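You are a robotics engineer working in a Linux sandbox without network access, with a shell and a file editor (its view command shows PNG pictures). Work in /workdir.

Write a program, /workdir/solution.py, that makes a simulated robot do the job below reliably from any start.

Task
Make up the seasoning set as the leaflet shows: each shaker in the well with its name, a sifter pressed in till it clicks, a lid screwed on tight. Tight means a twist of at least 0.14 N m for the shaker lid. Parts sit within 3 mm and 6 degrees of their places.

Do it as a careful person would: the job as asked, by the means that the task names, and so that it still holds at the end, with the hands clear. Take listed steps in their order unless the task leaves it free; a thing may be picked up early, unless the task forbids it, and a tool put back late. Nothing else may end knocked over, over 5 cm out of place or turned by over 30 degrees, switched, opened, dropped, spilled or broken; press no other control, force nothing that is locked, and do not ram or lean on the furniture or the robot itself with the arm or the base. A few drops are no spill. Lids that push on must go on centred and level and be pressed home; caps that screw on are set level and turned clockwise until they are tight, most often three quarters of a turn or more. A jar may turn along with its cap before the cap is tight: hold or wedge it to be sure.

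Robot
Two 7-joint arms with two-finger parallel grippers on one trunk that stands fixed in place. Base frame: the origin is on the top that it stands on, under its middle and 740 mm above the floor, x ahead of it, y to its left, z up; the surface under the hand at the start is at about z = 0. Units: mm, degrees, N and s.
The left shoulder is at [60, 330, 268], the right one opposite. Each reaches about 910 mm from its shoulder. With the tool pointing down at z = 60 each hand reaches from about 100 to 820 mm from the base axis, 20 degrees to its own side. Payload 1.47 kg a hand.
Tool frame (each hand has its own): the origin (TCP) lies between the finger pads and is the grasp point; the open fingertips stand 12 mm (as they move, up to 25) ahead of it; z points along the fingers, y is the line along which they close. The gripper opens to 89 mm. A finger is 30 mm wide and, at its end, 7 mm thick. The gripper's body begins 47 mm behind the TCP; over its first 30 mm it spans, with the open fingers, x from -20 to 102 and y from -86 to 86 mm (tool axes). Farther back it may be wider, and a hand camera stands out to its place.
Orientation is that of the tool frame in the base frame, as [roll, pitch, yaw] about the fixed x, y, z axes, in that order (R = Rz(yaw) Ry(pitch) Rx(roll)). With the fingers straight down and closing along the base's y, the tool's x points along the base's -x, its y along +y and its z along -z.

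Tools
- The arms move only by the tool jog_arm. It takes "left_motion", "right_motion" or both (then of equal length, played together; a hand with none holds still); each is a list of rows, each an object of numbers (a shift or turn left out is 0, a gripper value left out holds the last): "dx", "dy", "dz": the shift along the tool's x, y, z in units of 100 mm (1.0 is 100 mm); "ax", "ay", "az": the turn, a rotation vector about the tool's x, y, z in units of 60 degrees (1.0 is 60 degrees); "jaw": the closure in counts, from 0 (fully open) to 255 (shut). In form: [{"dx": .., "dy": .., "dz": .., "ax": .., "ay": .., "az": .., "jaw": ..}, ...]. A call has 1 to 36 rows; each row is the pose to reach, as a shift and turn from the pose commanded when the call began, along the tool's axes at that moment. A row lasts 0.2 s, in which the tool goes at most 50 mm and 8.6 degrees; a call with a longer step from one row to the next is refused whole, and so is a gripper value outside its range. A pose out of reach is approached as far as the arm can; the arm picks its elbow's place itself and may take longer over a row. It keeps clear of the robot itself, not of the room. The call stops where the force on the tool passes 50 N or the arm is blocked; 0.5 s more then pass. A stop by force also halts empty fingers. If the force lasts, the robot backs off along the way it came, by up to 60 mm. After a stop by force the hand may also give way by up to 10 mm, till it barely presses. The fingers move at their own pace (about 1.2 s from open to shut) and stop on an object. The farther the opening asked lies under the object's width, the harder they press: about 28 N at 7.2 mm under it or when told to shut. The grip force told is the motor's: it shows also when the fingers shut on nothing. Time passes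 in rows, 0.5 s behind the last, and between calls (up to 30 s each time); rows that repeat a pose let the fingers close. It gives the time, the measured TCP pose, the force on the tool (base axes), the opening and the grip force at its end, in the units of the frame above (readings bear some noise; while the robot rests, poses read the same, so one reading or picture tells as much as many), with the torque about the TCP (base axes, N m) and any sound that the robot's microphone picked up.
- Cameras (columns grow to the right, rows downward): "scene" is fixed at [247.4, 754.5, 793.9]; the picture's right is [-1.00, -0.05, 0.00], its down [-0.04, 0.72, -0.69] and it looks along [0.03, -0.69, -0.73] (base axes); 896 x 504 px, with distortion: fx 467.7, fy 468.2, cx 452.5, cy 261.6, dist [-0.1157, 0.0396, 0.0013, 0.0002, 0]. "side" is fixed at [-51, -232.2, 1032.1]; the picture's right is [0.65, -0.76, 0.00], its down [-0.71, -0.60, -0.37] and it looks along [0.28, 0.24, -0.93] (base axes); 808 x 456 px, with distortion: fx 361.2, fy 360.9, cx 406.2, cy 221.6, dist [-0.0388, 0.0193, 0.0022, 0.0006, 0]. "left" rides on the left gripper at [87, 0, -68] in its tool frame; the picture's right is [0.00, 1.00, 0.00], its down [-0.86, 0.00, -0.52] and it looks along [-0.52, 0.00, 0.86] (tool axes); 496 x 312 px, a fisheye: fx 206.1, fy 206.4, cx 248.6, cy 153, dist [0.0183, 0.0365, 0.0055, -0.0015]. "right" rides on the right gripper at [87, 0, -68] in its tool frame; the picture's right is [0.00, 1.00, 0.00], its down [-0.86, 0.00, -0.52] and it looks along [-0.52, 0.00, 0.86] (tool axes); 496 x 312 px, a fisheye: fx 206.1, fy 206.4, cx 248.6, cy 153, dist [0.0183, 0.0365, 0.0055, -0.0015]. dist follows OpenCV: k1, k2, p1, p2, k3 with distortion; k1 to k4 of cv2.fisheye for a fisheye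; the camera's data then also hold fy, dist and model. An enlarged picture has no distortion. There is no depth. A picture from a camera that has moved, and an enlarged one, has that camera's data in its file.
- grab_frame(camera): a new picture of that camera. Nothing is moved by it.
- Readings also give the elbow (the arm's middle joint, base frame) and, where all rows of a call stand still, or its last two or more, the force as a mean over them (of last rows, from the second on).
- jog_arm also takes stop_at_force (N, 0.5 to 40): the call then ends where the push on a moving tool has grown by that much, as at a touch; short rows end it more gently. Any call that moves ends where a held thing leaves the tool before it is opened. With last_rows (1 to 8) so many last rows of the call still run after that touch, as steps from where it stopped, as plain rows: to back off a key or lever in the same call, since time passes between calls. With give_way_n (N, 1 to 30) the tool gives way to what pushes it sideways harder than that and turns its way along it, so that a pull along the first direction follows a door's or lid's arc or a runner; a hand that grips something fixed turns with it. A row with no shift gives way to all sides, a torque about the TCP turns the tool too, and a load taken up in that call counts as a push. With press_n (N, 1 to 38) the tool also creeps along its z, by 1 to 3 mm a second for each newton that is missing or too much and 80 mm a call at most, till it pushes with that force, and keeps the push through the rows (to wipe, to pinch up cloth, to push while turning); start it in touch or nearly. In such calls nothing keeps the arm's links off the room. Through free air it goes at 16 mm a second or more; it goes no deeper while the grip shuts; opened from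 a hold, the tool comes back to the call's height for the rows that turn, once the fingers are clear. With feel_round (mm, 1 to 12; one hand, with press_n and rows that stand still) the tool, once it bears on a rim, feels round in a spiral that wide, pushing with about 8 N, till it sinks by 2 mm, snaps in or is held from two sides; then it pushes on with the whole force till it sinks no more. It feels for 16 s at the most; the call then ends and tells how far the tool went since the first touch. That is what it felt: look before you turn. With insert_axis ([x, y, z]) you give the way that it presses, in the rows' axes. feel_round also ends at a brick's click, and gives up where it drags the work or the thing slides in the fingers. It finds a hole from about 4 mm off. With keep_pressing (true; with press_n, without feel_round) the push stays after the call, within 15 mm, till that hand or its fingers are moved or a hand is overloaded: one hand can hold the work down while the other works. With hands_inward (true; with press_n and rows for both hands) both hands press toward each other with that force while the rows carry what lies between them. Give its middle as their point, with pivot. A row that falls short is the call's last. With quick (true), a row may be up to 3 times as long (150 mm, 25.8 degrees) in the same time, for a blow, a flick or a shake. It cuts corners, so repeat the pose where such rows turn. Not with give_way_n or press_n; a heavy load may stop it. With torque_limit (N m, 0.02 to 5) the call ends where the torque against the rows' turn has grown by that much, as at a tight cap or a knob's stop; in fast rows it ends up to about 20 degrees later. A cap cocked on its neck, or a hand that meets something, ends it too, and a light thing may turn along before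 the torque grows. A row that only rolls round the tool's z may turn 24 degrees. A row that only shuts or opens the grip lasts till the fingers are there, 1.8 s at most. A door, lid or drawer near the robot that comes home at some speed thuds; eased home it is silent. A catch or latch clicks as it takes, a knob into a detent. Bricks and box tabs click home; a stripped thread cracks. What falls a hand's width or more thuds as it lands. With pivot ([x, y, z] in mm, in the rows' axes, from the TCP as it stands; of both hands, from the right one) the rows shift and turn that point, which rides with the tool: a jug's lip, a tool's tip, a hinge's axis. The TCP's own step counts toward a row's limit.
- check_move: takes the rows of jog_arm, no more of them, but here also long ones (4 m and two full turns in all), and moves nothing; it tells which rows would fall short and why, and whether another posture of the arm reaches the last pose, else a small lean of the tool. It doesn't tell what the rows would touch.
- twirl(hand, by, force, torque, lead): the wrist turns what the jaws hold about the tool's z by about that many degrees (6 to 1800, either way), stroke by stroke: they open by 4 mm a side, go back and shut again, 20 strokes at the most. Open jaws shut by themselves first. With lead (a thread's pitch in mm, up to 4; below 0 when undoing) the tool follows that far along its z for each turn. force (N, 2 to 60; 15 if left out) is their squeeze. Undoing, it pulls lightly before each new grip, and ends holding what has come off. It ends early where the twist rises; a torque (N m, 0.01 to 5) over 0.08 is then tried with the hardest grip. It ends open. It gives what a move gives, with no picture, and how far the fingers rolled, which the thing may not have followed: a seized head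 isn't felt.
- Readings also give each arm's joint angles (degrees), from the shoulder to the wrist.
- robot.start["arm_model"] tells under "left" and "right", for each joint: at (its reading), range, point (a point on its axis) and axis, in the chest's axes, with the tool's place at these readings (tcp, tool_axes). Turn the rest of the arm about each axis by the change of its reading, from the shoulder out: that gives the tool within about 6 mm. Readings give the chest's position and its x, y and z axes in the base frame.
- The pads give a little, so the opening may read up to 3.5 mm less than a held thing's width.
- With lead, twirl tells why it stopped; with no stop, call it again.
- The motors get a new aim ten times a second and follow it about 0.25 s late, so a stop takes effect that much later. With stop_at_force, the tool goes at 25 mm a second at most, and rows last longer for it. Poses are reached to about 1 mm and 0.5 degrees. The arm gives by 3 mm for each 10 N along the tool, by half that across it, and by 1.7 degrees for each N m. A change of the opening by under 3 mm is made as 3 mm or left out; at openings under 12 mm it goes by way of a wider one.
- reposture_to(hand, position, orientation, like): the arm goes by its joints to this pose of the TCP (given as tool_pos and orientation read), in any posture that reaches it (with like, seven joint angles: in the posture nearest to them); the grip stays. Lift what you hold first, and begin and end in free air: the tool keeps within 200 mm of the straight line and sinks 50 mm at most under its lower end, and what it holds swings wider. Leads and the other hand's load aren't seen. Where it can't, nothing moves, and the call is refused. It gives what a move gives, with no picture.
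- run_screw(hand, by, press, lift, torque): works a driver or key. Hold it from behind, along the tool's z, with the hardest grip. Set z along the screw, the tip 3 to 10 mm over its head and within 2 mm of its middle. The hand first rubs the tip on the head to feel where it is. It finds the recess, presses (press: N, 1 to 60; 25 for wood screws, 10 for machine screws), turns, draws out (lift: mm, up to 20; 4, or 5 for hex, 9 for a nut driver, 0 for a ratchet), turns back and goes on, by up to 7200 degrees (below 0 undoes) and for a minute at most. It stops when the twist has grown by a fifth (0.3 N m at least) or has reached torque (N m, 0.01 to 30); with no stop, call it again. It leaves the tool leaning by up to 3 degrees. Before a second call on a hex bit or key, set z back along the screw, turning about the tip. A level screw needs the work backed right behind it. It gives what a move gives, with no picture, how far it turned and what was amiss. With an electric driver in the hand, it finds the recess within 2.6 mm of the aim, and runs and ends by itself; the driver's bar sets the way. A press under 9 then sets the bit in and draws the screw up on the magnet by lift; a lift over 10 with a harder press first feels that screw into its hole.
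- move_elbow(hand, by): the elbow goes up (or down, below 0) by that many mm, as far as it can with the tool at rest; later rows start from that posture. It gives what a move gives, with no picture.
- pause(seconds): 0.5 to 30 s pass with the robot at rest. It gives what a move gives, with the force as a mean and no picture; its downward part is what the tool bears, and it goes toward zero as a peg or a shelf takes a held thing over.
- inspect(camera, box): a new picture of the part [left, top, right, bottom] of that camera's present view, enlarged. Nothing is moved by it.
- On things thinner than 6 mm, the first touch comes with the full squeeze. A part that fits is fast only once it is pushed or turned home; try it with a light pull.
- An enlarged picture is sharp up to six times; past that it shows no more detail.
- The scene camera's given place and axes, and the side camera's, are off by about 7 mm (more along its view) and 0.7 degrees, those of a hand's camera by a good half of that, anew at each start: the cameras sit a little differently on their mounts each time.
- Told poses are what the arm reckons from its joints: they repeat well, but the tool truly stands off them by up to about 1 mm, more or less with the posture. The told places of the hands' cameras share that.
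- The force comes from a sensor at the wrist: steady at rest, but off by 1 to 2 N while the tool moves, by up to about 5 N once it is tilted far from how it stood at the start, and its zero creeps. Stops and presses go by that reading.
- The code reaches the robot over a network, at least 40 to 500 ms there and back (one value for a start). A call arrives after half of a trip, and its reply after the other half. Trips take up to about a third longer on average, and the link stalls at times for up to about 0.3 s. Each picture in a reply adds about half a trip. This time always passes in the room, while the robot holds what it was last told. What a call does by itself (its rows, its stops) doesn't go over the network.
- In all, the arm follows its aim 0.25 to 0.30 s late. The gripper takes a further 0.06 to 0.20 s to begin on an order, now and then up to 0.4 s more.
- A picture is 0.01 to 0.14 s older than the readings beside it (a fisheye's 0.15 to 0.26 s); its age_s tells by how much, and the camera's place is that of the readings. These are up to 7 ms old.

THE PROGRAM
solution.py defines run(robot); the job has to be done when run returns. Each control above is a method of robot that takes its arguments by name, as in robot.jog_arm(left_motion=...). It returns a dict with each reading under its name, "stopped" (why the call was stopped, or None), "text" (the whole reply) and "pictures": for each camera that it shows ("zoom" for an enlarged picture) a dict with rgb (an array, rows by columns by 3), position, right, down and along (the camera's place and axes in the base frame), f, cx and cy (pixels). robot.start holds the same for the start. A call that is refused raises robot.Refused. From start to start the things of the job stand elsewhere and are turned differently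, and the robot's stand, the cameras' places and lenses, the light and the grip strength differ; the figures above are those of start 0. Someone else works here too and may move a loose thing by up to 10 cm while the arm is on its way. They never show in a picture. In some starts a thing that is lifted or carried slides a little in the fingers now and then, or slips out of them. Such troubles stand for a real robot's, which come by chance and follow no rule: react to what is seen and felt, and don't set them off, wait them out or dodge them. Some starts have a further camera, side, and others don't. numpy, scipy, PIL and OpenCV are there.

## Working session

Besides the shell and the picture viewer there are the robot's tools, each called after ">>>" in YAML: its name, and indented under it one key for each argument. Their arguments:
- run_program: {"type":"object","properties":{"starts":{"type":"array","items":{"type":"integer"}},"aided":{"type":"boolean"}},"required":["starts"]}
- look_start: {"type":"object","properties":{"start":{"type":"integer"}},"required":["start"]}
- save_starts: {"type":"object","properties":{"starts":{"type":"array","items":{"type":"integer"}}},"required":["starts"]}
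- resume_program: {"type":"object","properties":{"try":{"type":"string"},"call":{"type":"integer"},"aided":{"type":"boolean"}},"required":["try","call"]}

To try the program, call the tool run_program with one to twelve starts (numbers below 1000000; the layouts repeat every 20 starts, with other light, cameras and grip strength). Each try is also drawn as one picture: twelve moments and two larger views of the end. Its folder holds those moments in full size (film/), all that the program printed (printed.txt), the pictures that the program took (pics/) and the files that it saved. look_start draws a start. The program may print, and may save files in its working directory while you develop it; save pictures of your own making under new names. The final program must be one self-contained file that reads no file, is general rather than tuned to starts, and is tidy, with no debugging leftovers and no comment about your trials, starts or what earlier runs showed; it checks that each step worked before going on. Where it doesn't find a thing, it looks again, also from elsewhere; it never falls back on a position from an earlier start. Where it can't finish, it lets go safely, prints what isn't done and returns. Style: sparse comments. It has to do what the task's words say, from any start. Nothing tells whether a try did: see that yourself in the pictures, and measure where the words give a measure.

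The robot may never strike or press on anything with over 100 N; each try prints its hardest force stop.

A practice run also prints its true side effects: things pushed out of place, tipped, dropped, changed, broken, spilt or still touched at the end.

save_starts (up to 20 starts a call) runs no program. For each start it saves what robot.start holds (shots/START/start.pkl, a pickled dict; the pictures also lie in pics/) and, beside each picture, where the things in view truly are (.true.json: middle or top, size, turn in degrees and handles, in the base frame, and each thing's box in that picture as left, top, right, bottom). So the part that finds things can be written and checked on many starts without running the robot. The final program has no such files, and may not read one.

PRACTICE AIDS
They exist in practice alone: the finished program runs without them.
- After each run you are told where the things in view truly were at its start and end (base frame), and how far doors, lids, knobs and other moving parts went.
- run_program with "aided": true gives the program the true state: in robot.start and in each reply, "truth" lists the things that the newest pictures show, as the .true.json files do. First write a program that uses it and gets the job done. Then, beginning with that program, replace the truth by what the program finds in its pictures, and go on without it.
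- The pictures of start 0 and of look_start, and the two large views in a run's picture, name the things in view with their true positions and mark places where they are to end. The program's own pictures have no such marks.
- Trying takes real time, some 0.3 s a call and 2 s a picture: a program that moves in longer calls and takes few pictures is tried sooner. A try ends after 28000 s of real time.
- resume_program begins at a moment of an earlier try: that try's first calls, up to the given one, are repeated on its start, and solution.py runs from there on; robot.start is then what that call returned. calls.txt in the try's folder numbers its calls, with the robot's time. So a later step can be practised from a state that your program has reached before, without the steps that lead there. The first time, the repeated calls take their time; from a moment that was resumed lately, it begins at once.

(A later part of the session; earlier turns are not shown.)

```bash
cd /workdir/dev && cat p2_view.py p3_fit.py
```

```text
# ---------------------------------------------------------------- pictures

# Pictures are judged by three tints, from log colour: lightness, greyness (against wood) and greenness.
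TINTS = np.array([[1 / 3, 1 / 3, 1 / 3], [-1, 0, 1], [-0.5, 1, -0.5]], np.float32)


class View:
    """A hand camera's enlarged picture; its pose follows the arm's present estimate of the camera's mount."""

    def __init__(self, picture, arm, width):
        self.picture, self.arm = picture, arm
        self.told = np.array([picture['right'], picture['down'], picture['along']], float)
        self.size = np.array(picture['rgb'].shape[1::-1])
        self.colours = [cv2.GaussianBlur(picture['rgb'].astype(np.float32), (0, 0), 0.7) + 4]
        for _ in range(5):
            self.colours.append(cv2.pyrDown(self.colours[-1]))
        self.tinted = [np.log(level) @ TINTS.T for level in self.colours]
        tool = self.told.T @ CAMERA_AXES
        tcp = picture['position'] - tool @ CAMERA_AT
        self.fingers = [Thing('finger', tcp + tool @ np.add(a, b) / 2, tool, np.subtract(b, a) + 3)
                        for a, b in finger_boxes(width)]

    @property
    def position(self):
        return self.picture['position'] + self.arm.mount[:3] @ self.told

    @property
    def matrix(self):
        pic = self.picture
        lens = np.array([[pic['f'], 0, pic['cx']], [0, pic['f'], pic['cy']], [0, 0, 1]])
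        return lens @ rv(self.arm.mount[3:]) @ self.told

    def project(self, points):
        return flatten((points - self.position) @ self.matrix.T)

    def scale(self, point):
        """Pixels for each mm at a point."""
        return self.picture['f'] / max((point - self.position) @ self.told[2], 20)

    def inside(self, pixels, border=2):
        return ((pixels > border) & (pixels < self.size - 1 - border)).all(-1)

    def sees(self, points, blockers=()):
        seen = self.inside(self.project(points))
        for thing in (*self.fingers, *blockers):
            seen &= ~thing.hides(points, self.position)
        return seen


def flatten(rays):
    return rays[..., :2] / np.maximum(rays[..., 2:], 1)


def sample(levels, pixels, sigma):
    """A picture's values at some pixels, smoothed over about sigma pixels; NaN outside it."""
    level = int(np.clip(round(np.log2(sigma / 0.8)), 0, len(levels) - 1))
    where = (pixels.reshape(-1, 2) / 2 ** level).astype(np.float32)
    table = np.concatenate([where, np.zeros((256 - len(where) % 256, 2), np.float32)]).reshape(-1, 256, 2)
    values = cv2.remap(levels[level], table, None, cv2.INTER_LINEAR, borderValue=(np.nan,) * 4)
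    return values.reshape(-1, 3)[:len(where)].reshape(pixels.shape[:-1] + (3,))
# ---------------------------------------------------------------- fitting things to pictures

# How the tints fall across a border, from its inner to its outer side; 1 is a clear border.
GREY, LIGHT, PALE, HOLE, BOARD, ANY = (0, 4, 0), (4, 0, 0), (2, 3, 0), (-3, 0, 0), (3, -1, 8), (0, 0, 0)
BORDER = np.dtype([('at', 'f4', 3), ('out', 'f4', 3), ('face', 'f4', 3), ('key', 'f4', 3), ('room', 'f4'), ('exact', '?')])


def straight(a, b, out, face, key, room, step, exact=True):
    """A border from a to b on a face; room is how far its two sides keep their looks."""
    count = max(round(np.linalg.norm(np.subtract(b, a)) / step), 1)
    return np.array([(a + np.subtract(b, a) * (i + 0.5) / count, out, face, key, room, exact)
                     for i in range(count)], BORDER)


def circle(x, y, z, radius, key, room, count, slope=0):
    """A round border; with a slope it counts only on the side that is near the camera (or far, below 0)."""
    outs = rz(np.arange(count) * 2 * np.pi / count)[:, :, 0]
    return np.array([((x, y, z) + radius * out, out, unit(UP + slope * out), key, room, True) for out in outs], BORDER)


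def hoop(z, radius, end, room, count):
    """The end of a round wall, as seen on that wall."""
    borders = circle(0, 0, z, radius, ANY, room, count)
    borders['face'], borders['out'] = borders['out'], end * UP
    return borders


def rectangle(x, y, z, length, width, key, room, step, corner=2):
    sides = []
    for turn, (a, b) in zip(rz(np.arange(4) * np.pi / 2), [(length / 2, width / 2), (width / 2, length / 2)] * 2):
        sides.append(straight(turn @ (a, corner - b, z) + (x, y, 0), turn @ (a, b - corner, z) + (x, y, 0),
                              turn[:, 0], UP, key, room, step))
    return np.concatenate(sides)


def turned(borders, R):
    borders = borders.copy()
    for field in ('at', 'out', 'face'):
        borders[field] = borders[field] @ R.T
    return borders


def shaker_borders():
    front, side = np.array([1, 0, 0]), np.array([0, 1, 0])
    face = [straight((x, -15, z), (x, 15, z), out * UP, front, PALE, room, 4.5)
            for x, z, out, room in ((21.2, 10.2, 1, 3), (21.2, -1.9, -1, 3), (20.5, 15.8, -1, 4), (20.6, -30.6, 1, 3))]
    for s in (-1, 1):
        face += [straight((21.3, 16.05 * s, -1), (21.3, 16.05 * s, 9), s * side, front, PALE, 2, 3.4),
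                 straight((20.5, 20 * s, -28), (20.5, 20 * s, 14), -s * side, front, PALE, 6, 8, False),
                 straight((0, 16.5 * s, 26), (0, 16.5 * s, 35), s * side, front, GREY, 6, 4, False)]
    face.append(straight((20, -17, 22), (20, 17, 22), front, UP, GREY, 6, 5, False))
    return np.concatenate([turned(np.concatenate(face), yawed(90 * k)) for k in range(4)]
                          + [circle(0, 0, 35.9, 17, PALE, 2, 24), circle(0, 0, 35.3, 13.65, np.negative(LIGHT), 2, 20)])


SIFTER_HOLES = np.concatenate([circle(x, y, 5.5, 1.8, HOLE, 1.8, 10)
                               for x, y, _ in [(0, 0, 0), *8 * rz(np.arange(6) * np.pi / 3)[:, :, 0]]])
BORDERS = {
    'shaker': shaker_borders(),
    'lid': np.concatenate([circle(0, 0, 10, 19.65, ANY, 4, 48), hoop(9.1, 20.55, 1, 4, 48), hoop(-10, 20.7, -1, 4, 24),
                           turned(circle(0, 0, 10, 20.7, ANY, 3, 36), FLIP), turned(circle(0, 0, 10, 18.3, ANY, 2, 36), FLIP)]),
    'sifter': np.concatenate([circle(0, 0, 5.5, 16.4, ANY, 4, 36), hoop(1.5, 16.87, -1, 2, 24), SIFTER_HOLES, turned(SIFTER_HOLES, FLIP),
                              turned(circle(0, 0, -1.5, 16.8, ANY, 3, 36), FLIP), turned(circle(0, 0, 5.5, 12.6, ANY, 2, 24), FLIP)]),
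    'lid board': rectangle(0, 0, 5, 220, 220, BOARD, 12, 10, 14),
    'shaker board': rectangle(0, 0, 5, 190, 190, BOARD, 12, 10, 14),
    'leaflet': np.concatenate([straight((-205, -2, -148.5), (205, -2, -148.5), -UP, (0, -1, 0), GREY, 16, 8)] + [
        straight((210 * s, -2, -145), (210 * s, -2, 30), (s, 0, 0), (0, -1, 0), GREY, 16, 8) for s in (-1, 1)]),
    'block': np.concatenate([rectangle(0, 0, 15, 304, 96, PALE, 12, 6)]
                            + [rectangle(x, WELL_Y, 15, WELL_WIDTH, WELL_WIDTH, np.negative(LIGHT), 12, 5) for x in WELL_X]),
}

# Caps in the fingers lie in shadow and in front of anything; so does a sifter in its shaker.
CLOSE_BORDERS = {
    'shaker': BORDERS['shaker'],
    'neck': np.concatenate([circle(0, 0, 0, 13.4, ANY, 2, 48), circle(0, 0, 0, 17, ANY, 2, 48)]),
    'lid': np.concatenate([circle(0, 0, 10, 19.65, ANY, 3, 72), circle(0, 0, -10, 20.7, ANY, 4, 48, 50),
                           circle(0, 0, 8.9, 20.5, ANY, 1, 32, 50)]),
    'sifter': np.concatenate([circle(0, 0, 5.5, 16.25, ANY, 3, 48, -3.5), circle(0, 0, 1.5, 16.87, ANY, 2, 24, 50), SIFTER_HOLES]),
}


def clearness(fall, key):
    clear = sum(fall[..., k] * key[..., k] for k in range(3))
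    return clear if key.any(-1).all() else np.where(key.any(-1), clear, 4 * np.linalg.norm(fall, axis=-1))


def agreement(borders, views, p, R, blur):
    """For many poses, how well the pictures show borders where a thing would have them, give or take blur mm."""
    blur = min(blur, borders['room'].max())
    step = borders['out'] * np.minimum(blur, borders['room'])[:, None]
    sides = np.concatenate([borders['at'] - step, borders['at'] + step]).astype(np.float32)
    sides = np.c_[sides, np.ones(len(sides), np.float32)]
    total = np.zeros(len(p))
    for view in views:
        near = view.inside(view.project(p), -np.linalg.norm(step + borders['at'], axis=1).max() * view.scale(p.mean(0)))
        if not near.any():
            continue
        away = p[near] - view.position
        poses = (view.matrix @ np.concatenate([R[near], away[..., None]], 2)).astype(np.float32)
        u, v, depth = (poses[:, k] @ sides.T for k in range(3))
        depth = np.maximum(depth, 1)
        tints = sample(view.tinted, np.stack([u / depth, v / depth], -1), 0.45 * blur * view.scale(p[near].mean(0)))
        clear = clearness(tints[:, :len(borders)] - tints[:, len(borders):], borders['key'])
        eye = -np.einsum('nij,ni->nj', R[near], away).astype(np.float32)
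        shown = (eye @ borders['face'].T - (borders['at'] * borders['face']).sum(1)) / np.linalg.norm(eye, axis=1)[:, None]
        total[near] += np.nansum(np.clip(3 * shown - 0.3, 0, 1) * (clear / (1 + np.abs(clear)) - 0.15), 1)
    return total / len(borders)


def search(thing, views, spread, blurs, borders=None, count=200, axes=np.eye(3)):
    """Moves a thing to where it agrees best with the pictures; spread is in mm and degrees, along the axes."""
    borders = BORDERS[thing.kind] if borders is None else borders
    random = np.random.default_rng(0)
    mean, root = np.zeros(6), np.diag(np.array(spread, float)) @ np.kron(np.eye(2), axes.T)
    for blur in blurs:
        tries = mean + random.standard_normal((count, len(root))) @ root
        tries[0] = mean
        score = agreement(borders, views, thing.p + tries[:, :3], rv(tries[:, 3:]) @ thing.R, blur)
        best = tries[np.argsort(-score)[:count // 12]]
        root = np.vstack([(best - best.mean(0)) * 1.1 / np.sqrt(len(best)), 0.3 * np.linalg.qr(root)[1]])
        mean = best[:len(best) // 2].mean(0)
    found = thing.moved(thing.p + mean[:3], rv(mean[3:]) @ thing.R)
    found.score = score.max()
    return found


def sightings(view, thing, reach, blockers=(), borders=None):
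    """Where a thing's borders lie in a picture, within reach mm: points, pixels, directions across, and clearness."""
    borders = BORDERS[thing.kind] if borders is None else borders
    points = thing.place(borders['at'])
    facing_us = (unit(view.position - points) * (borders['face'] @ thing.R.T)).sum(1)
    keep = borders['exact'] & (facing_us > 0.2) & view.sees(points, blockers)
    borders, points = borders[keep], points[keep]
    at, scale = view.project(points), view.scale(thing.p)
    along = unit(view.project(points + np.cross(borders['face'], borders['out']) @ thing.R.T) - at)
    across = view.project(points + borders['out'] @ thing.R.T) - at
    across -= along * (across * along).sum(1, keepdims=True)
    span = np.maximum(np.minimum(reach * scale, 0.7 * borders['room'] * np.linalg.norm(across, axis=1)), 2.0)
    across = unit(across)
    sigma = max(reach * scale / 8, 1.0)
    ticks = np.linspace(-1, 1, 21)
    line = at[:, None] + across[:, None] * (span[:, None] * ticks)[..., None]
    inner, outer = (sum(sample(view.colours, line + (side * across + shift * along)[:, None] * sigma, sigma)
                        for shift in (-2, 0, 2)) for side in (-1.2, 1.2))
    fall = 3 * (inner - outer) / np.mean(inner + outer, 1, keepdims=True) @ TINTS.T
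    clear = np.nan_to_num(clearness(fall, borders['key'][:, None]))
    peaks = (clear[:, 1:-1] >= clear[:, 2:]) & (clear[:, 1:-1] > clear[:, :-2])
    best = (clear[:, 1:-1] * peaks * np.exp(-ticks[1:-1] ** 2)).argmax(1)
    row = np.arange(len(best))
    a, b, c = (clear[row, best + k] for k in range(3))
    offset = (ticks[best + 1] + 0.1 * np.clip((a - c) / (2 * (a - 2 * b + c) - 1e-9), -1, 1)) * span
    return borders['at'], at + across * offset[:, None], across / scale, np.clip(2 * b - 0.2, 0, 1) * peaks[row, best]


def misfit(view, thing, seen):
    local, pixels, across, _ = seen
    return ((view.project(thing.place(local)) - pixels) * across).sum(1)


def solve(misfits, weights, start, spread, tolerance):
    """Robust least squares, with each unknown held near zero by its spread."""
    x, spread = np.array(start, float), np.array(spread, float)
    free = np.flatnonzero(spread)
    for _ in range(5):
        r = misfits(x)
        J = np.array([(misfits(x + 0.01 * np.eye(len(x))[k]) - r) / 0.01 for k in free]).T.reshape(len(r), len(free))
        w = weights / (1 + (r / tolerance) ** 2) ** 2 / 0.4 ** 2
        hold = 1 / spread[free] ** 2
        x[free] -= np.linalg.solve(J.T * w @ J + np.diag(hold), J.T * w @ r + hold * x[free])
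    return x


def fit(thing, views, spread, reaches=(2.5, 1.5, 1.0), blockers=(), borders=None, axes=np.eye(3)):
    """Lays a thing's borders onto those in the pictures. Its match is the share of them that is found in place."""
    def posed(x):
        return thing.moved(thing.p + axes @ x[:3], rv(axes @ x[3:]) @ thing.R)

    def misfits(x):
        return np.concatenate([misfit(view, posed(x), s) for view, s in zip(views, seen)])

    x = np.zeros(6)
    for reach in reaches:
        seen = [sightings(view, posed(x), reach, blockers, borders) for view in views]
        weights = np.concatenate([s[3] for s in seen])
        x = solve(misfits, weights, x, spread, 0.6 * reach)
    found = posed(x)
    found.score = thing.score
    found.match = (weights * np.exp(-(misfits(x) / (0.6 * min(reach, 1))) ** 2)).sum() / max(len(weights), 20)
    return found


def calibrate(arm, views, block):
    """Finds how a hand's camera sits on its mount from several pictures of the block; gives the block's place."""
    def misfits(x):
        arm.mount = x[:6]
        posed = [block.moved(block.p + x[6:9] + slack[:3], yawed(x[9]) @ block.R @ rv(slack[3:])) for slack in x[10:].reshape(-1, 6)]
        return np.concatenate([misfit(*each) for each in zip(views, posed, seen)])

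    seen, matches = [], []
    for view in views:
        alone = search(block, [view], (6, 6, 5, 0, 0, 1.5), (8, 6, 4, 3, 2, 1.5))
        alone = fit(alone, [view], (9, 9, 9, 1, 1, 3), (3, 2, 1.2))
        seen.append(sightings(view, alone, 1.2))
        matches.append(alone.match)
    # Besides the mount and the block, each picture has a little slack: the arm stands off its told poses.
    spread = (3, 3, 3, 0.35, 0.35, 0.35, 20, 20, 0, 5) + (0.4, 0.4, 0.4, 1, 0.15, 0.04) * len(views)
    x = np.r_[arm.mount, np.zeros(len(spread) - 6)]
    for tolerance in (20, 3, 1):
        x = solve(misfits, np.concatenate([s[3] * (match > 0.5) for s, match in zip(seen, matches)]), x, spread, tolerance)
    arm.mount = x[:6]
    block = block.moved(block.p + x[6:9], yawed(x[9]) @ block.R)
    block.match = np.median(matches)
    return block
```

```bash
cd /workdir/dev && cat p4_find.py p5_plan.py
```

```text
# ---------------------------------------------------------------- finding things

LIKELY = 0.45  # the score from which a part seen from afar is worth a look


def turns_of(*steps):
    """Turns for pairs of a tilt and the step between the directions to which a thing leans."""
    return np.array([yawed(a) @ rv([0, tilt, 0]) for tilt, step in steps for a in np.arange(0, 360 if tilt else 90, step)])


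def floor_under(places, supports):
    """The height of what lies under each place."""
    floor = np.zeros(places.shape[:-1])
    for thing in supports:
        inside = box_distance((places - thing.p[:2]) @ thing.R[:2, :2], thing.half[:2]) < -4
        floor = np.maximum(floor, inside * (thing.p[2] + thing.half[2]))
    return floor


def rest_heights(kind, places, turns, supports):
    """For each turn and place, how high a thing's middle is when it lies there."""
    outlines = Thing(kind, (0, 0, 0)).outline(step=18) @ turns.transpose(0, 2, 1)
    supports = [t for t in supports if t.distance(np.c_[places, np.full(len(places), t.p[2])]).min() < 40]
    return np.array([(floor_under(places[:, None] + points[:, :2], supports) - points[:, 2]).max(1) for points in outlines])


def peaks(borders, views, places, turns, heights, blur, count, apart):
    """The best poses, some way apart, out of all places and turns."""
    heights = np.broadcast_to(heights, (len(turns), len(places)))
    score = np.stack([agreement(borders, views, np.c_[places, z], np.tile(R, (len(places), 1, 1)), blur)
                      for R, z in zip(turns, heights)], 1)
    best, found = score.max(1), []
    while len(found) < count and best.max() > -np.inf:
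        k = best.argmax()
        turn = score[k].argmax()
        found.append((at_height(places[k], heights[turn, k]), turns[turn]))
        best[np.linalg.norm(places - places[k], axis=1) < apart] = -np.inf
    return found


def grid(low, high, step):
    return np.stack(np.meshgrid(*(np.arange(a, b + step / 2, step) for a, b in zip(low, high))), -1).reshape(-1, 2).astype(float)


def find_large(kind, views, low, high):
    """The block, a board or the leaflet, somewhere between two corners."""
    lean = rv([-LEAFLET_LEAN * (kind == 'leaflet'), 0, 0])
    yaws = np.arange(0, 90, 7.5) if 'board' in kind else np.arange(-135, -44, 5)
    turns, height = rz(np.radians(yaws)) @ lean, SIZE[kind][2] / 2 * lean[2, 2]
    borders = BORDERS[kind][::len(BORDERS[kind]) // 40]
    tries = [search(Thing(kind, p, R), views, (8, 8, 0, 0, 0, 3), (12, 8, 6, 4, 3), count=120)
             for p, R in peaks(borders, views, grid(low, high, 14), turns, height, 12, 3, 30)]
    return fit(max(tries, key=lambda t: t.score), views, (6, 6, 0, 0, 0, 3), (4, 3))


def settle_shaker(shaker, views):
    shaker = search(shaker, views, (4, 4, 4, 9, 9, 9), (5, 4, 3.5, 3, 2.5), BORDERS['shaker'][::2], 150)
    shaker = search(shaker, views, (1.5, 1.5, 1.5, 4, 4, 4), (2.5, 2, 1.5, 1.5), count=120)
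    shaker = fit(shaker, views, (2, 2, 2, 4, 4, 4))
    shaker.score += shaker.match
    return shaker


def liveliest(views, places, share):
    """The places around which the pictures look least like plain wood."""
    ball = 20 * unit(lattice((-1, -1, -1), (1, 1, 1), 1)) + np.c_[places, np.full(len(places), 40)][:, None]
    spread = np.array([sample(view.tinted, view.project(ball), 2 * view.scale(ball.mean((0, 1))))[..., 1].std(1) for view in views])
    mean = np.nansum(spread, 0) / (np.isfinite(spread).sum(0) + 0.3)
    return places[mean >= np.quantile(mean, 1 - share)]


def distinct(things, least, apart):
    kept = []
    for thing in sorted(things, key=lambda t: -t.score):
        if thing.score > least and all(np.linalg.norm(thing.p - other.p) > apart for other in kept):
            kept.append(thing)
    return kept


def find_shakers(views, places, count, supports):
    turns = turns_of((0, 18), (25, 60), (50, 40), (72, 30), (90, 20), (180, 30))
    broad = BORDERS['shaker'][BORDERS['shaker']['room'] > 2][::2]
    places = liveliest(views, places, min(500 / len(places), 1))
    starts = peaks(broad, views, places, turns, rest_heights('shaker', places, turns, supports), 5, count, 16)
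    return distinct([settle_shaker(Thing('shaker', p, R), views) for p, R in starts], LIKELY, 40)


def lettering(view, thing, middle, right, up, width, height):
    """The dark print in a field on a thing, cut to its extent; None where the field is not in sight."""
    u, v = np.meshgrid(np.linspace(-0.5, 0.5, 160), np.linspace(0.5, -0.5, 48))
    points = thing.place(middle + u[..., None] * width * np.array(right) + v[..., None] * height * np.array(up))
    if not view.sees(points).all():
        return None
    light = sample(view.tinted, view.project(points), 0.7)[..., 0]
    return cut(cv2.morphologyEx(light, cv2.MORPH_BLACKHAT, np.ones((23, 13))))


def cut(ink):
    ink = np.clip(ink / (np.percentile(ink, 95) + 1e-6), 0, 1)
    rows = np.flatnonzero(np.percentile(ink, 85, 1) > 0.45)
    if len(rows) < 5:
        return np.zeros(64 * 12)
    ink = ink[rows[0]:rows[-1] + 1].astype(np.float32)
    columns = np.flatnonzero(ink.max(0) > 0.35)
    ink = cv2.resize(ink[:, columns[0]:columns[-1] + 1], (64, 12), interpolation=cv2.INTER_AREA)
    ink = cv2.GaussianBlur(ink, (0, 0), 0.9).ravel()
    return unit(ink - ink.mean())


def written(word):
    letters = [cv2.putText(np.zeros((90, 70), np.uint8), letter, (10, 70), cv2.FONT_HERSHEY_SIMPLEX, 2, 255, 8)
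               for letter in word.upper()]
    return cut(np.hstack([np.pad(letter[:, letter.any(0)], ((0, 0), (3, 3))) for letter in letters]))


WORDS = np.array([written(word) for word in SPICES])


def read_label(shaker, views):
    """How like each spice's name the labels in sight are."""
    total, weight = np.zeros(len(SPICES)), 1e-6
    for view, turn in itertools.product(views, rz(np.arange(4) * np.pi / 2)):
        side = shaker.moved(shaker.p, shaker.R @ turn)
        shown = unit(view.position - side.place([21, 0, 4])) @ side.R[:, 0]
        inks = [lettering(view, side, (21.2, y, 4.15 + z), (0, 1, 0), UP, 30.5, 9.5)
                for y in (0, -1, 1) for z in (0, -1, 1, -2, 2) if shown > 0.25]
        readings = [WORDS @ ink for ink in inks if ink is not None]
        if readings:
            total, weight = total + shown ** 2 * max(readings, key=max), weight + shown ** 2
    return total / weight


def read_wells(block, views):
    """The number of the well for each spice."""
    inks = [[lettering(view, block, (x, -30, 15), (1, 0, 0), (0, 1, 0), 66, 22) for view in views] for x in WELL_X]
    likeness = [sum((WORDS @ ink for ink in well if ink is not None), np.zeros(len(SPICES))) for well in inks]
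    return {SPICES[spice]: int(well) for well, spice in zip(*linear_sum_assignment(likeness, maximize=True))}


DISC = circle(0, 0, 0, 18.5, GREY, 7, 20)


CAP_TURNS = {'sifter': [turns_of((0, 90), (25, 45), (55, 30)), turns_of((125, 30), (155, 45), (180, 360))],
             'lid': [turns_of((0, 90), (25, 45), (50, 30)), turns_of((90, 15)), turns_of((130, 30), (155, 45), (180, 360))]}


def spun(sifter, views):
    """A sifter, turned so that its holes lie on those in the pictures."""
    R = sifter.R @ rz(np.radians(np.arange(0, 60, 3.0)))
    return sifter.moved(sifter.p, R[agreement(BORDERS['sifter'], views, np.tile(sifter.p, (len(R), 1)), R, 1.8).argmax()])


def settle_cap(cap, views):
    broad = BORDERS[cap.kind][BORDERS[cap.kind]['room'] >= 2]
    cap = search(cap, views, (2, 2, 3, 8, 8, 8), (3, 2.5, 2, 1.5, 1.2), broad, 150)
    cap = search(spun(cap, views) if cap.kind == 'sifter' else cap, views, (1, 1, 1, 3, 3, 3), (1.8, 1.2, 0.8), count=120)
    cap = fit(cap, views, (3, 3, 3, 8, 8, 8), (1.5, 1))
    cap.score = 2 * cap.score / len(views) + cap.match
    return cap


def right_way_up(lid, views):
    """A lid's two ends have the same outline, but its top is smooth and its inside fluted."""
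    shown = [unit(view.position - lid.p) @ lid.R[:, 2] * view.inside(view.project(lid.p)) for view in views]
    view, shown = max(zip(views, shown), key=lambda pair: abs(pair[1]))
    rings = np.multiply.outer((11, 13, 15, 16.5), rz(np.arange(90) * np.pi / 45)[:, :, 0]) + np.sign(shown) * lid.half[2] * UP
    light = sample(view.tinted, view.project(lid.place(rings)), 0.5 * view.scale(lid.p))[..., 0]
    smooth = np.abs(light - (np.roll(light, 2, 1) + np.roll(light, -2, 1)) / 2).mean() < 0.02
    if abs(shown) < 0.3 or smooth == (shown > 0):
        return lid
    other = lid.moved(lid.p, lid.R @ FLIP)
    other.score = lid.score
    return fit(other, views, (3, 3, 3, 8, 8, 8), (1.5, 1))


def find_cap(views, places, supports, solids, *guesses):
    """The likeliest lid or sifter at one of some places, whichever way up it lies."""
    found = [settle_cap(Thing(guess.kind, guess.p, guess.R), views) for guess in guesses]
    for kind, families in CAP_TURNS.items():
        broad = BORDERS[kind][BORDERS[kind]['room'] >= 2]
        for turns in families:
            starts = peaks(broad, views, places, turns, rest_heights(kind, places, turns, supports), 2.5, 2, 6)
            found += [settle_cap(Thing(kind, p, R), views) for p, R in starts]
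    for cap in found:
        cap.score -= max(abs(gap(cap.outline(step=10), supports + solids + [TABLE])) - 4, 0) / 15
    return max(found, key=lambda cap: cap.score)


def find_caps(views, places, count, supports, solids):
    heights, found = floor_under(places, supports) + np.array([[11], [21]]), []
    for top, _ in peaks(DISC, views, places, [np.eye(3)] * 2, heights, 6, count, 25):
        top = search(Thing('lid', top), views, (3, 3, 4, 0, 0, 0), (6, 4, 3), DISC, 100).p
        showing = [view for view in views if view.sees(top + DISC['at'], supports + solids).mean() > 0.6]
        found += [find_cap(showing, grid(top[:2] - 9, top[:2] + 9, 3), supports, solids)] if showing else []
    return distinct(found, LIKELY, 25)


def laid_flat(thing, views):
    """A thing that nearly stands on one of its ends is made to."""
    if (7 if thing.kind == 'lid' else 4) < thing.tilt < 173:
        return thing
    flat = thing.moved(thing.p, yawed(thing.yaw) @ (FLIP if thing.tilt > 90 else np.eye(3)))
    for floor in (0, BOARD_TOP, SIZE['block'][2]):
        if abs(thing.p[2] - thing.half[2] - floor) < 5:
            flat.p[2] = floor + thing.half[2]
    return fit(flat, views, (2, 2, 0.3, 0, 0, 2), (1.5, 1))


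def see_level(thing, view, reach):
    """Fits a thing whose height and tilt are known."""
    borders, holes = CLOSE_BORDERS[thing.kind], thing.kind == 'sifter'
    places = thing.p[:2] + grid((-reach, -reach), (reach, reach), 0.8 if holes else 0.4)
    turns = thing.R @ rz(np.radians(np.arange(0, 60 if holes else 1, 6)))
    starts = peaks(SIFTER_HOLES if holes else borders, [view], places, turns, thing.p[2], 1.2 if holes else 0.5, 4, 1.5)
    return max((fit(thing.moved(*start), [view], (2, 2, 0, 0, 0, 4 * holes), (1, 0.6, 0.5, 0.4), borders=borders) for start in starts),
               key=lambda t: t.match)


def see_held(held, view, axes):
    """Where a thing sits between the fingers, in which it may have slid or swung; axes are the tool's."""
    borders, spread = CLOSE_BORDERS[held.kind], np.array([3, 1.2, 3, 0.3, 6, 0])
    spin = np.array([0, 0, 0, 0, 0, 3 if held.kind == 'sifter' else 0.3])
    starts = [see_level(held, view, 5)] if held.kind in ROUND else []
    for shift in (0, 4.5, -4.5):
        near = search(held.moved(held.p + shift * axes[:, 0]), [view], spread, (3, 3, 2.5, 2, 1.5), borders[borders['room'] >= 2], 250, axes)
        near = spun(near, [view]) if held.kind == 'sifter' else near
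        near = search(near, [view], spread / 3 + spin, (1.8, 1.5, 1, 0.7, 0.5), borders, 200, axes)
        far = near.place([0, 0, near.half[2]]) - near.half[0] * axes[:, 0]
        for turn in rv(np.outer(np.linspace(-6, 6, 9 if held.kind == 'lid' else 3), axes[:, 1])):
            starts.append(near.moved(far + turn @ (near.p - far), turn @ near.R))
    return max((fit(start, [view], 2 * spread + spin + 0.3, (1, 0.6, 0.5, 0.4), borders=borders, axes=axes) for start in starts),
               key=lambda t: t.match)
# ---------------------------------------------------------------- choosing poses

Grasp = namedtuple('Grasp', 'arm load width opening final')
Rest = namedtuple('Rest', 'released tilt fall')

# Where the pads meet a thing: its width there, height over its middle, offset along the tool's x, depth behind the fingertips.
PLUG_WIDTH = 26.6
STRAIGHT_CONTACT = {'shaker': (42, 10, 0, 12), 'sifter': (34, 3.5, 0, 4), 'lid': (42, 2.5, 0, 7.5)}
OTHER_CONTACTS = {'shaker': [(42, height, 0, depth) for height in (10, 0) for depth in (12, 7)],
                  'sifter': [(34, 3.5, x, 3.3) for x in (0, 8, -8)] + [(PLUG_WIDTH, -2, x, 2) for x in (0, 13.5, -13.5)],
                  'lid': [(42, height, x, 6) for height in (3, -3) for x in (0, 8, -8)]}
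ENDWISE_DEPTHS = {'shaker': (12, 7), 'sifter': (), 'lid': (-3,)}
APPROACH, LIFT, STEEPEST = 65.0, 45.0, 61.0
STROKE = 170  # how far the hand swings round as it tightens a lid
ENTRY = {'shaker': 20.0, 'sifter': 7.0, 'lid': 16.0}  # how far over its seat a part first meets what takes it

# The tilts at which a thing can lie, with how far off them and how high it may be let go, and the cost of going on from there.
LEEWAY = {'shaker': {0: 3, 90: 15}, 'sifter': {0: 81, 180: 20}, 'lid': {0: 25, 90: 10, 180: 20}}
FALL = {'shaker': 0.5, 'sifter': 14, 'lid': 3}
REGRASP = {0: 18, 90: 65, 180: 115}


def post(x, y, radius, low, high):
    return Thing('post', (x, y, (low + high) / 2), size=(2 * radius, 2 * radius, high - low))


def cheapest(options, more):
    """Yields (cost, option) by rising cost; options come with a first cost, and more adds the rest when needed."""
    heap = [(cost, k, False, option) for k, (cost, option) in enumerate(options)]
    heapq.heapify(heap)
    while heap and heap[0][0] < np.inf:
        cost, k, whole, option = heapq.heappop(heap)
        if whole:
            yield cost, option
        else:
            heapq.heappush(heap, (cost + more(*option), k, True, option))


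def squeeze(room, least, ample):
    """The cost of passing near something."""
    return np.inf if room < least else 8 * max((ample - room) / (ample - least), 0) ** 2


def holding(thing, load):
    """The tool's pose when it holds a thing that way."""
    R = thing.R @ load.R.T
    return thing.p - R @ load.p, R


def slant(R):
    return np.degrees(np.arccos(np.clip(-R[2, 2], -1, 1)))


def rests(load, width):
    """Ways to let go of a held thing on the table, each with its cost."""
    def lowest(points):
        return (points @ turns[:, 2].T).min(0)

    pitches = np.arange(-60, 68, 2.5)
    turns = facing(0, pitches)
    bottom = lowest(load.outline(step=7))
    fall = np.maximum(bottom - np.minimum(lowest(HAND_BODY) - 6, lowest(hand_points(width)) - 0.5), 0)
    tilts = np.degrees(np.arccos(np.clip(turns[:, 2] @ load.R[:, 2], -1, 1)))
    for tilt, leeway in LEEWAY[load.kind].items():
        off = np.abs(tilts - tilt)
        cost = np.where((off <= leeway) & (fall <= FALL[load.kind]), off / 3 + fall + (pitches / 30) ** 2, np.inf)
        k = cost.argmin()
        if cost[k] < np.inf:
            height = turns[k, 2] @ load.p - bottom[k] + fall[k]
            yield REGRASP[tilt] + cost[k], Rest(load.moved(height * UP, turns[k] @ load.R), tilt, fall[k])


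def toppled(rest):
    """The thing, once it has come to lie."""
    thing = rest.released
    lean = lean_of(thing.R[:, 2])
    lying = thing.moved(thing.p, rv(rest.tilt * unit(lean) - lean) @ thing.R)
    lying.p[2] += thing.outline()[:, 2].min() - rest.fall - lying.outline()[:, 2].min()
    return lying


@functools.cache
def loads(kind):
    """The ways to hold a thing: the cost of what has to follow, its pose in the tool's frame, and its width there."""
    def between_pads(R, width, height, aside, depth):
        return Thing(kind, (aside, 0, tip_reach(width) - depth) - height * R[:, 2], R), width

    others = [between_pads(ry(np.radians(swing)) @ FLIP, *contact)
              for swing in (*range(-170, 181, 10), -125, 145) for contact in OTHER_CONTACTS[kind]]
    others += [between_pads(rv([roll, 0, 0]), SIZE[kind][2], 0, 0, depth) for roll in (90, -90) for depth in ENDWISE_DEPTHS[kind]]
    found = [(0, *between_pads(FLIP, *STRAIGHT_CONTACT[kind]))]
    for load, width in others:
        flange = Thing('post', load.place([0, 0, 3.5]), load.R, (34, 34, 4))
        cost = min((cost for cost, _ in rests(load, width)), default=np.inf)
        if cost < np.inf and (width != PLUG_WIDTH or gap(hand_points(width), [flange]) > 0.5):
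            found.append((cost + 3 + (load.p[2] - tip_reach(width)) / 4 + abs(load.p[0]) / 8, load, width))
    return [(cost, load.moved(load.p, load.R @ yawed(roll)), width)
            for cost, load, width in found for roll in range(0, 360, 15 if kind in ROUND else 90)]


def grasps(thing, around, supports, onward, dislike, limit):
    """Ways to take a thing, the best first; for each arm, around holds its obstacles and onward its cost at the well."""
    def more(arm, load, width, opening, _):
        p, R = holding(thing, load)
        cost = squeeze(gap(hand_points(width) @ R.T + p, supports), 1.5, 4.5) + squeeze(gap(HAND_BODY @ R.T + p, supports), 4, 12)
        if cost == np.inf:
            return cost
        hand = hand_points(opening) @ R.T
        for point in (p, p - 0.5 * APPROACH * R[:, 2], p - APPROACH * R[:, 2], p + LIFT * UP):
            room = gap(hand + point, around[arm])
            if room < -2:
                return np.inf
            cost += squeeze(room, 2.5, 12) / 2 if room > 2.5 else 150 - 10 * room  # a graze is the last resort
        return cost + arm.chain.strain((p - APPROACH * R[:, 2], R), (p, R), (p + LIFT * UP, R)) + dislike(arm, p, R)

    options = []
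    for arm, (cost, load, width) in itertools.product(around, loads(thing.kind)):
        lean, final = slant(thing.R @ load.R.T), not cost and onward[arm] < REGRASP[0]
        first = (onward[arm] if final else cost or REGRASP[0]) + (lean / 25) ** 2
        if lean < STEEPEST and first < limit:
            options += [(first + extra, Grasp(arm, load, width, min(width + play, OPEN), final)) for play, extra in ((20, 0), (9, 3))]
    return cheapest(options, more)


def approaches(arm, load, width, seat, obstacles, dislike):
    """Ways to bring a held part to its seat, the best first: a pose beside the seat, one over it and one in it."""
    def more(*run):
        (beside, R), _, (home, _) = run
        cost = 3 * squeeze(gap(shape @ R.T + beside, obstacles), 10, 22) + dislike(home, R) / 4
        cost += squeeze(min(gap(HAND_BODY @ R.T + home + rise * UP, obstacles) for rise in (0, LIFT)), 8, 25)
        cost += arm.chain.strain(*run) if cost < np.inf else 0
        if load.kind == 'lid' and cost < np.inf:
            swept = HAND_BODY @ (rz(np.radians(np.arange(0, -STROKE, -15))) @ R).transpose(0, 2, 1) + home
            cost += squeeze(gap(swept.reshape(-1, 3), obstacles), 5, 20)
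            cost += max(arm.chain.roll(arm.chain.easiest(home, R)) - 15, 0) / 4
        return cost

    shape, options = np.vstack([hand_points(width), load.outline()]), []
    step, rises = (15, [25]) if load.kind in ROUND else (90, [25, 75])
    for turn, rise in itertools.product(range(0, 360, step), rises):
        p, R = holding(seat.moved(seat.p, yawed(turn) @ seat.R), load)
        over = p + (ENTRY[load.kind] + rise) * UP
        options.append((6 * (R[:, 0] @ seat.R[:, 0]) ** 2 + rise / 25, ((over - 50 * R[:, 0], R), (over, R), (p + 6 * UP, R))))
    return cheapest(options, more)


def viewpoints(arm, target, distance, obstacles, wish):
    """Poses from which the hand's camera looks at a thing; wish rates a heading."""
    def more(p, R):
        cost = arm.chain.strain((p, R))
        if cost < np.inf:
            hidden = np.any([t.hides(points, p + R @ CAMERA_AT) for t in obstacles if t.kind != 'post'], 0)
            cost += squeeze(gap(hand @ R.T + p, obstacles), CLEARANCE + 2, 35) + 20 * hidden.mean()
        return cost

    hand, points, options = hand_points(max(arm.width, AJAR)), target.outline(step=25), []
    points = points[points[:, 2] >= target.p[2]]
    for heading, pitch, further in itertools.product(range(-180, 180, 15), (0, -20, 20), (0, 50, 110)):
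        R = facing(heading, pitch)
        p = target.p - R @ (CAMERA_AT + (distance + further) * CAMERA_AXES[2])
        edge_on = (1 - abs(target.R[:, 2] @ R @ CAMERA_AXES[2])) * (target.kind in ROUND)
        options.append((wish(heading) + abs(pitch) / 5 + further / 20 + 20 * edge_on ** 2, (p, R)))
    return cheapest(options, more)


def resting_places(arm, taker, boards, obstacles):
    """Where and how the held thing can be put down for an arm to take it again: upright if the grip allows it."""
    def more(thing, *_):
        p, R = holding(thing, arm.load)
        ends = (p + LIFT * UP, p, p - APPROACH * R[:, 2])
        cost = squeeze(gap(HAND_BODY @ R.T + p, [TABLE, *boards]), 5, 14)
        cost += sum(squeeze(gap(hand @ R.T + point, obstacles), 12, 30) for point in ends)
        return cost if cost == np.inf else cost + arm.chain.strain(*[(point, R) for point in ends])

    hand, spots = hand_points(arm.width + 11), grid((170, -330), (440, 560), 15)
    edge = np.min([box_distance(((spots - b.p[:2]) @ b.R[:2, :2]), b.half[:2]) for b in boards] + [np.full(len(spots), 99)], 0)
    spots = np.c_[spots, floor_under(spots, boards)]
    room = np.min([t.distance(spots + 20 * UP) for t in obstacles], 0)
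    cost = np.linalg.norm(spots[:, :2] - arm.p[:2], axis=1) / 80 + (np.clip(90 - room, 0, None) / 15) ** 2
    for each in {arm, taker}:
        cost += np.clip(np.abs(np.linalg.norm((spots - each.chain.shoulder)[:, :2], axis=1) - 430) - 130, 0, None) / 8
    options = []
    for first, (thing, tilt, fall) in rests(arm.load, arm.width):
        reach = np.abs(thing.outline()[:, :2]).max() + 14 + fall
        fits = np.flatnonzero((np.abs(edge) > reach) & (room > reach + 10))
        ranks = np.unique((len(fits) * np.linspace(0, 0.95, 50) ** 3).astype(int))[:len(fits)]
        options += [(first + cost[k], Rest(thing.moved(spots[k] + thing.p, yawed(yaw) @ thing.R), tilt, fall))
                    for k in fits[np.argsort(cost[fits])[ranks]] for yaw in range(0, 360, 30)]
    return cheapest(options, more)
```

```bash
cd /workdir/dev && sed -n 1,260p p6_job.py
```

```text
# ---------------------------------------------------------------- the job

KINDS = ('shaker', 'sifter', 'lid')
SEAT = {'shaker': NECK_TOP - 36, 'sifter': SIFTER_TOP - 5.5, 'lid': LID_TOP - 10}  # heights of the middle, when home
PROUD = {'shaker': 3.5, 'sifter': 4.0, 'lid': 10.0}  # how far over its seat it may stand when it is let go
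REST = {'left': ((330, 560, 300), 30), 'right': ((440, -300, 300), 20)}

# The survey: the camera's place and heading, with the hand high over everything.
STATIONS = {'left': ((300, -30, -90), (460, 130, 0), (330, 130, 0), (300, 230, -90), (460, 430, 0), (300, 620, 90)),
            'right': ((300, -380, -90), (480, -200, 0), (330, -130, 0), (280, 50, 90))}
HALVES = ((90, 0, 270, 200), (226, 0, 406, 200))
SURVEY_HEIGHT = 295.0
AREAS = {'left': ((90, 110), (540, 680)), 'right': ((0, -440), (520, 170)), 'all': ((0, -440), (580, 700))}
POLE = [post(0, 0, 56, 0, 110), post(0, 0, 30, 110, 1000)]
ROOM = [Thing('wall', (300, -590, 500), size=(2000, 200, 1000)), Thing('corner', (620, -507, 130), yawed(45), (340, 300, 260))]
FAULTS = (Trouble, ArithmeticError, LookupError, ValueError)


def toward(wanted, latitude=8):
    return lambda heading: abs(wrap(heading - wanted)) / latitude


class Job:
    def __init__(self, robot):
        readings = dict(robot.start)
        self.left, self.right = self.arms = [Arm(robot, side, readings) for side in ('left', 'right')]
        self.fixtures = POLE + ROOM + [post(*arm.chain.shoulder[:2], 66, 0, 340) for arm in self.arms]
        self.unseen = [Thing('unseen', (650, 150, 135), size=(560, 1400, 270)), Thing('unseen', (300, 150, 50), size=(700, 1400, 100))]
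        self.block, self.boards, self.wells = None, [], {}
        self.stacks = {spice: [] for spice in SPICES}
        self.loose, self.doubts = [], []  # parts that lie about, and what may be such a part
        self.lost, self.swept, self.blanks = None, False, []
        self.active = self.left
        self.failures = []  # the tool's poses at which something came to nothing
        self.snags = {spice: [] for spice in SPICES}  # the arm of each failed try at a well
        self.setbacks = 0

    # ---- what is where

    def other(self, arm):
        return self.left if arm is self.right else self.right

    def seat(self, spice, kind):
        return Thing(kind, self.block.place([WELL_X[self.wells[spice]], WELL_Y, SEAT[kind] - self.block.half[2]]), self.block.R)

    def placed(self):
        return [self.seat(spice, kind) for spice, stack in self.stacks.items() for kind in stack]

    def obstacles(self, arm, but=None):
        other = self.other(arm)
        things = self.fixtures + self.unseen + self.loose
        things += [Thing('post', other.chain.shoulder, rv([90, 0, 0]), (120, 120, 250)), post(*REST[other.side][0][:2], 110, 270, 700)]
        things += [] if self.block is None else [self.block, *self.placed()]
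        return [t for t in things if t is not but]

    def unknown(self, things):
        """Leaves out the things in whose place something is known to be."""
        known = self.obstacles(self.left)
        return [thing for thing in things if all(t.distance(thing.p) > (8 if t in self.loose else 0) for t in known)]

    def lose(self, place, *likely):
        self.lost, self.doubts = place, list(likely)

    def waiting(self, kind):
        """The spices that are ready for a part of this kind."""
        return [spice for spice, stack in self.stacks.items() if len(stack) == KINDS.index(kind)]

    # ---- moving and looking

    def park(self, arm):
        place, heading = REST[arm.side]
        if np.linalg.norm(arm.p - place) > 10:
            arm.travel(place, facing(heading), self.obstacles(arm) + self.boards + [TABLE], square=True)

    def go(self, arm, p, R, onward=()):
        self.park(self.other(arm))
        self.active = arm
        arm.travel(p, R, self.obstacles(arm) + self.boards + [TABLE], onward)

    def first_reached(self, options, reach):
        """Goes to the first of some options that the arm gets to; neighbours are alike, so ever more are left out."""
        reason = 'there is no pose for it'
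        for k, (_, option) in zip(range(56), options):
            try:
                if k in (0, 1, 2, 3, 5, 8, 13, 21, 34, 55):
                    reach(*option)
                    return option
            except Shifted:
                raise
            except Trouble as trouble:
                reason = trouble
        raise Trouble(reason)

    def look(self, arm, target, distance, margin, wish):
        options = viewpoints(arm, target, distance, self.obstacles(arm, target) + [TABLE], wish)
        self.first_reached(options, lambda p, R: self.go(arm, p, R))
        if arm.load is None and arm.width < AJAR - 12:
            arm.grip(AJAR)
        return arm.picture(target.outline(margin))

    def look_round(self, arm, target, distance, margin):
        """Two pictures of a thing from different sides; after a setback they are taken from new ones."""
        outward = bearing(target.p - arm.chain.shoulder) + (-45, 45, 0, -90, 90)[self.setbacks % 5]
        first = self.look(arm, target, distance, margin, toward(outward, 20))
        before = heading_and_lean(arm.R)[0]
        return [first, self.look(arm, target, distance, margin, lambda h: abs(abs(wrap(h - before)) - 90) / 8)]

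    def sweep(self, arm):
        views, shift = [], yawed(137 * self.setbacks)[:, 0] * 30 * bool(self.setbacks)
        for x, y, heading in STATIONS[arm.side]:
            R = facing(heading)
            try:
                self.go(arm, at_height((x, y, 0) + shift - R @ CAMERA_AT, SURVEY_HEIGHT), R)
                views += [arm.zoom(box) for box in HALVES]
            except Trouble as trouble:
                print('left out a viewpoint:', trouble)
        return views

    def study_block(self, arm):
        """Learns how the hand's camera sits, from pictures of the block."""
        views = [self.look(arm, self.block, 345, 16, toward(heading))
                 for heading in ((90, 0, -90) if arm is self.left else (0, 90, 150))]
        heading = -110 if arm is self.left else 110
        for x in (-85, 85):
            end = Thing('end', self.block.place([x, 0, 15]), self.block.R, (130, 100, 2))
            views.append(self.look(arm, end, 235, 16, toward(heading)))
            heading = heading_and_lean(arm.R)[0]
        self.block = calibrate(arm, views, self.block)
        if self.block.match < 0.5:
            raise Trouble('the block is not seen clearly')
        return views

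    def find_layout(self):
        """Finds the block and learns how the cameras sit; gives the pictures of each arm's side."""
        left = self.sweep(self.left)
        self.block = find_large('block', left, (130, -50), (450, 320))
        if self.block.match < 0.1:
            raise Trouble('the block is not found')
        self.wells = read_wells(self.block, self.study_block(self.left))
        right = self.sweep(self.right)
        self.study_block(self.right)
        return left, right

    def survey(self):
        left, right = self.find_layout()
        leaflet = find_large('leaflet', left, (380, -100), (720, 420))
        if leaflet.match < 0.15:
            raise Trouble('the leaflet is not found')
        behind = yawed(leaflet.yaw)
        self.unseen = [leaflet, Thing('wall', leaflet.p + behind @ (0, 200, 0), behind, (2000, 200, 2000))]
        boards = [find_large('shaker board', left, (130, 230), (470, 620)), find_large('lid board', right, (130, -370), (470, 0))]
        self.boards = [board for board in boards if board.match > 0.2]
        found = self.detect('shaker', left, AREAS['left'], 10) + self.detect('lid', right, AREAS['right'], 14)
        for kind in KINDS:
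            self.loose += [t for t in found if t.kind == kind][:len(SPICES)]

    def detect(self, kind, views, area, count):
        """Shakers, or caps of both kinds, that are not yet known of; the likeliest first."""
        supports, solids = self.boards + [self.block], self.fixtures + self.placed() + self.loose
        places = grid(*area, 8 if kind == 'shaker' else 6)
        spots = np.c_[places, floor_under(places, supports) + 10]
        places = places[np.min([t.distance(spots) for t in self.obstacles(self.left)], 0) > 6]
        found = find_shakers(views, places, count, supports) if kind == 'shaker' else find_caps(views, places, count, supports, solids)
        for thing in found:
            thing.score -= 0.2 * sum(np.linalg.norm(thing.p - blank) < 25 for blank in self.blanks)
        return self.unknown(sorted(found, key=lambda thing: -thing.score))

    def best_placed(self, target, distance):
        """The arm that can look at a thing most freely."""
        def cost(arm):
            options = viewpoints(arm, target, distance, self.obstacles(arm, target) + [TABLE], lambda heading: 0)
            return next(itertools.islice(options, 15, None), (np.inf,))[0] + (arm is not self.active)

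        return min(self.arms, key=cost)

    def seek(self, kind):
        """Looks for a part round the place where it was lost, or else everywhere."""
        around, self.lost = self.lost, None
        self.swept = around is None
        if around is not None:
            area = Thing('area', at_height(around, 20), size=(260, 260, 2))
            views = self.look_round(self.best_placed(area, 340), area, 340, 20)
            self.doubts = self.detect(kind, views, (area.p[:2] - 175, area.p[:2] + 175), 14)[:3]
        else:
            views = self.sweep(self.left) + self.sweep(self.right)
            self.doubts = self.detect(kind, views, AREAS['all'], 30)[:4] + [self.on_seat(spice, kind) for spice in self.waiting(kind)]

    def examine(self, arm, part):
        """Finds a part's pose exactly, and reads a shaker's name."""
        self.doubts = [t for t in self.doubts if t is not part]
        views = self.look_round(arm or self.best_placed(part, 215), part, 215, 20)
        if part in self.loose:
            self.loose.remove(part)
            self.lose(part.p)
        supports, solids = self.boards + [self.block], self.placed() + self.loose
        if part.name == 'seat':
            supports, solids = [post(*part.p[:2], 60, -10, part.p[2] - part.half[2])], []
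        if part.kind == 'shaker':
            found = find_shakers(views, grid(part.p[:2] - 16, part.p[:2] + 16, 8), 3, supports)
            found = distinct(found + [settle_shaker(Thing('shaker', part.p, part.R), views)], 0.55, 40)
        elif part.name == 'seat' and (level := see_level(part, views[0], 6)).match > 0.6:
            found = [Thing(part.kind, level.p, level.R)]
        else:
            found = [find_cap(views, grid(part.p[:2] - 18, part.p[:2] + 18, 3), supports, solids + self.fixtures, part)]
            found = [right_way_up(t, views) if t.kind == 'lid' else t for t in found if t.score > 0.7]
        found = [fit(t, views, (2, 2, 2, 4, 4, 4), (1.5, 1), solids) for t in found[:1]]
        if not found or found[0].match < 0.4 or any(t.distance(found[0].p) < 0 for t in self.placed() if t.kind == found[0].kind):
            self.blanks.append(part.p)
            raise Trouble(f'the {part.kind} is not where it was thought to be')
        thing = laid_flat(found[0], views)
        self.loose = [t for t in self.loose if t.distance(thing.p) > 0] + [thing]
        if thing.kind == 'shaker':
            likeness = read_label(thing, views)
            spice = SPICES[likeness.argmax()]
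            if np.ptp(np.sort(likeness)[-2:]) < 0.15 or self.stacks[spice]:
                self.failures.append((part.p, np.eye(3)))
                raise Trouble('a shaker\'s label is not readable')
            thing.name = spice
        return thing

    # ---- taking and putting down

    def destination(self, thing):
        if thing.name in SPICES:
            return thing.name
        return min(self.waiting(thing.kind), key=lambda spice: len(self.snags[spice]) // TRIES)

    def disfavour(self, p, R):
        return sum((4 + 8 * (np.linalg.norm(rotvec(R.T @ tried)) < 25)) * (np.linalg.norm(p - place) < 30)
                   for place, tried in self.failures)

    def onward(self, thing):
        """How much worse than the other each arm would do at putting a part in its place."""
        def cost(arm):
            options = approaches(arm, load, width, self.seat(spice, thing.kind), self.obstacles(arm, thing), self.disfavour)
            return next(options, (999,))[0] + 3 * self.snags[spice].count(arm)

        spice, (_, load, width) = self.destination(thing), loads(thing.kind)[0]
        costs = {arm: cost(arm) for arm in self.arms}
        return {arm: costs[arm] - min(costs.values()) for arm in self.arms}

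    def grasps(self, thing, onward, limit=np.inf):
        return grasps(thing, {arm: self.obstacles(arm, thing) for arm in self.arms}, self.boards + [TABLE], onward,
                      lambda arm, p, R: 1.5 * (arm is not self.active) + self.disfavour(p, R), limit)

    def fetch(self, kind, part, arm=None):
        """Has a close look at a part and takes it."""
        def reach(arm, load, width, opening, _):
            p, R = holding(part, load)
            self.go(arm, p - APPROACH * R[:, 2], R, [(p, R), (p + LIFT * UP, R)])
            arm.grip(opening)

        part = self.examine(arm, part)
        if part.kind != kind:
            raise Trouble(f'what might have been a {kind} is a {part.kind}')
        grasp = self.first_reached(self.grasps(part, self.onward(part)), reach)
        arm = grasp.arm
        view = arm.picture(part.outline(10))
        seen = search(part, [view], (1.5, 1.5, 0, 0, 0, 0), (3, 2, 1.5), count=100)
        self.loose.remove(part)
```

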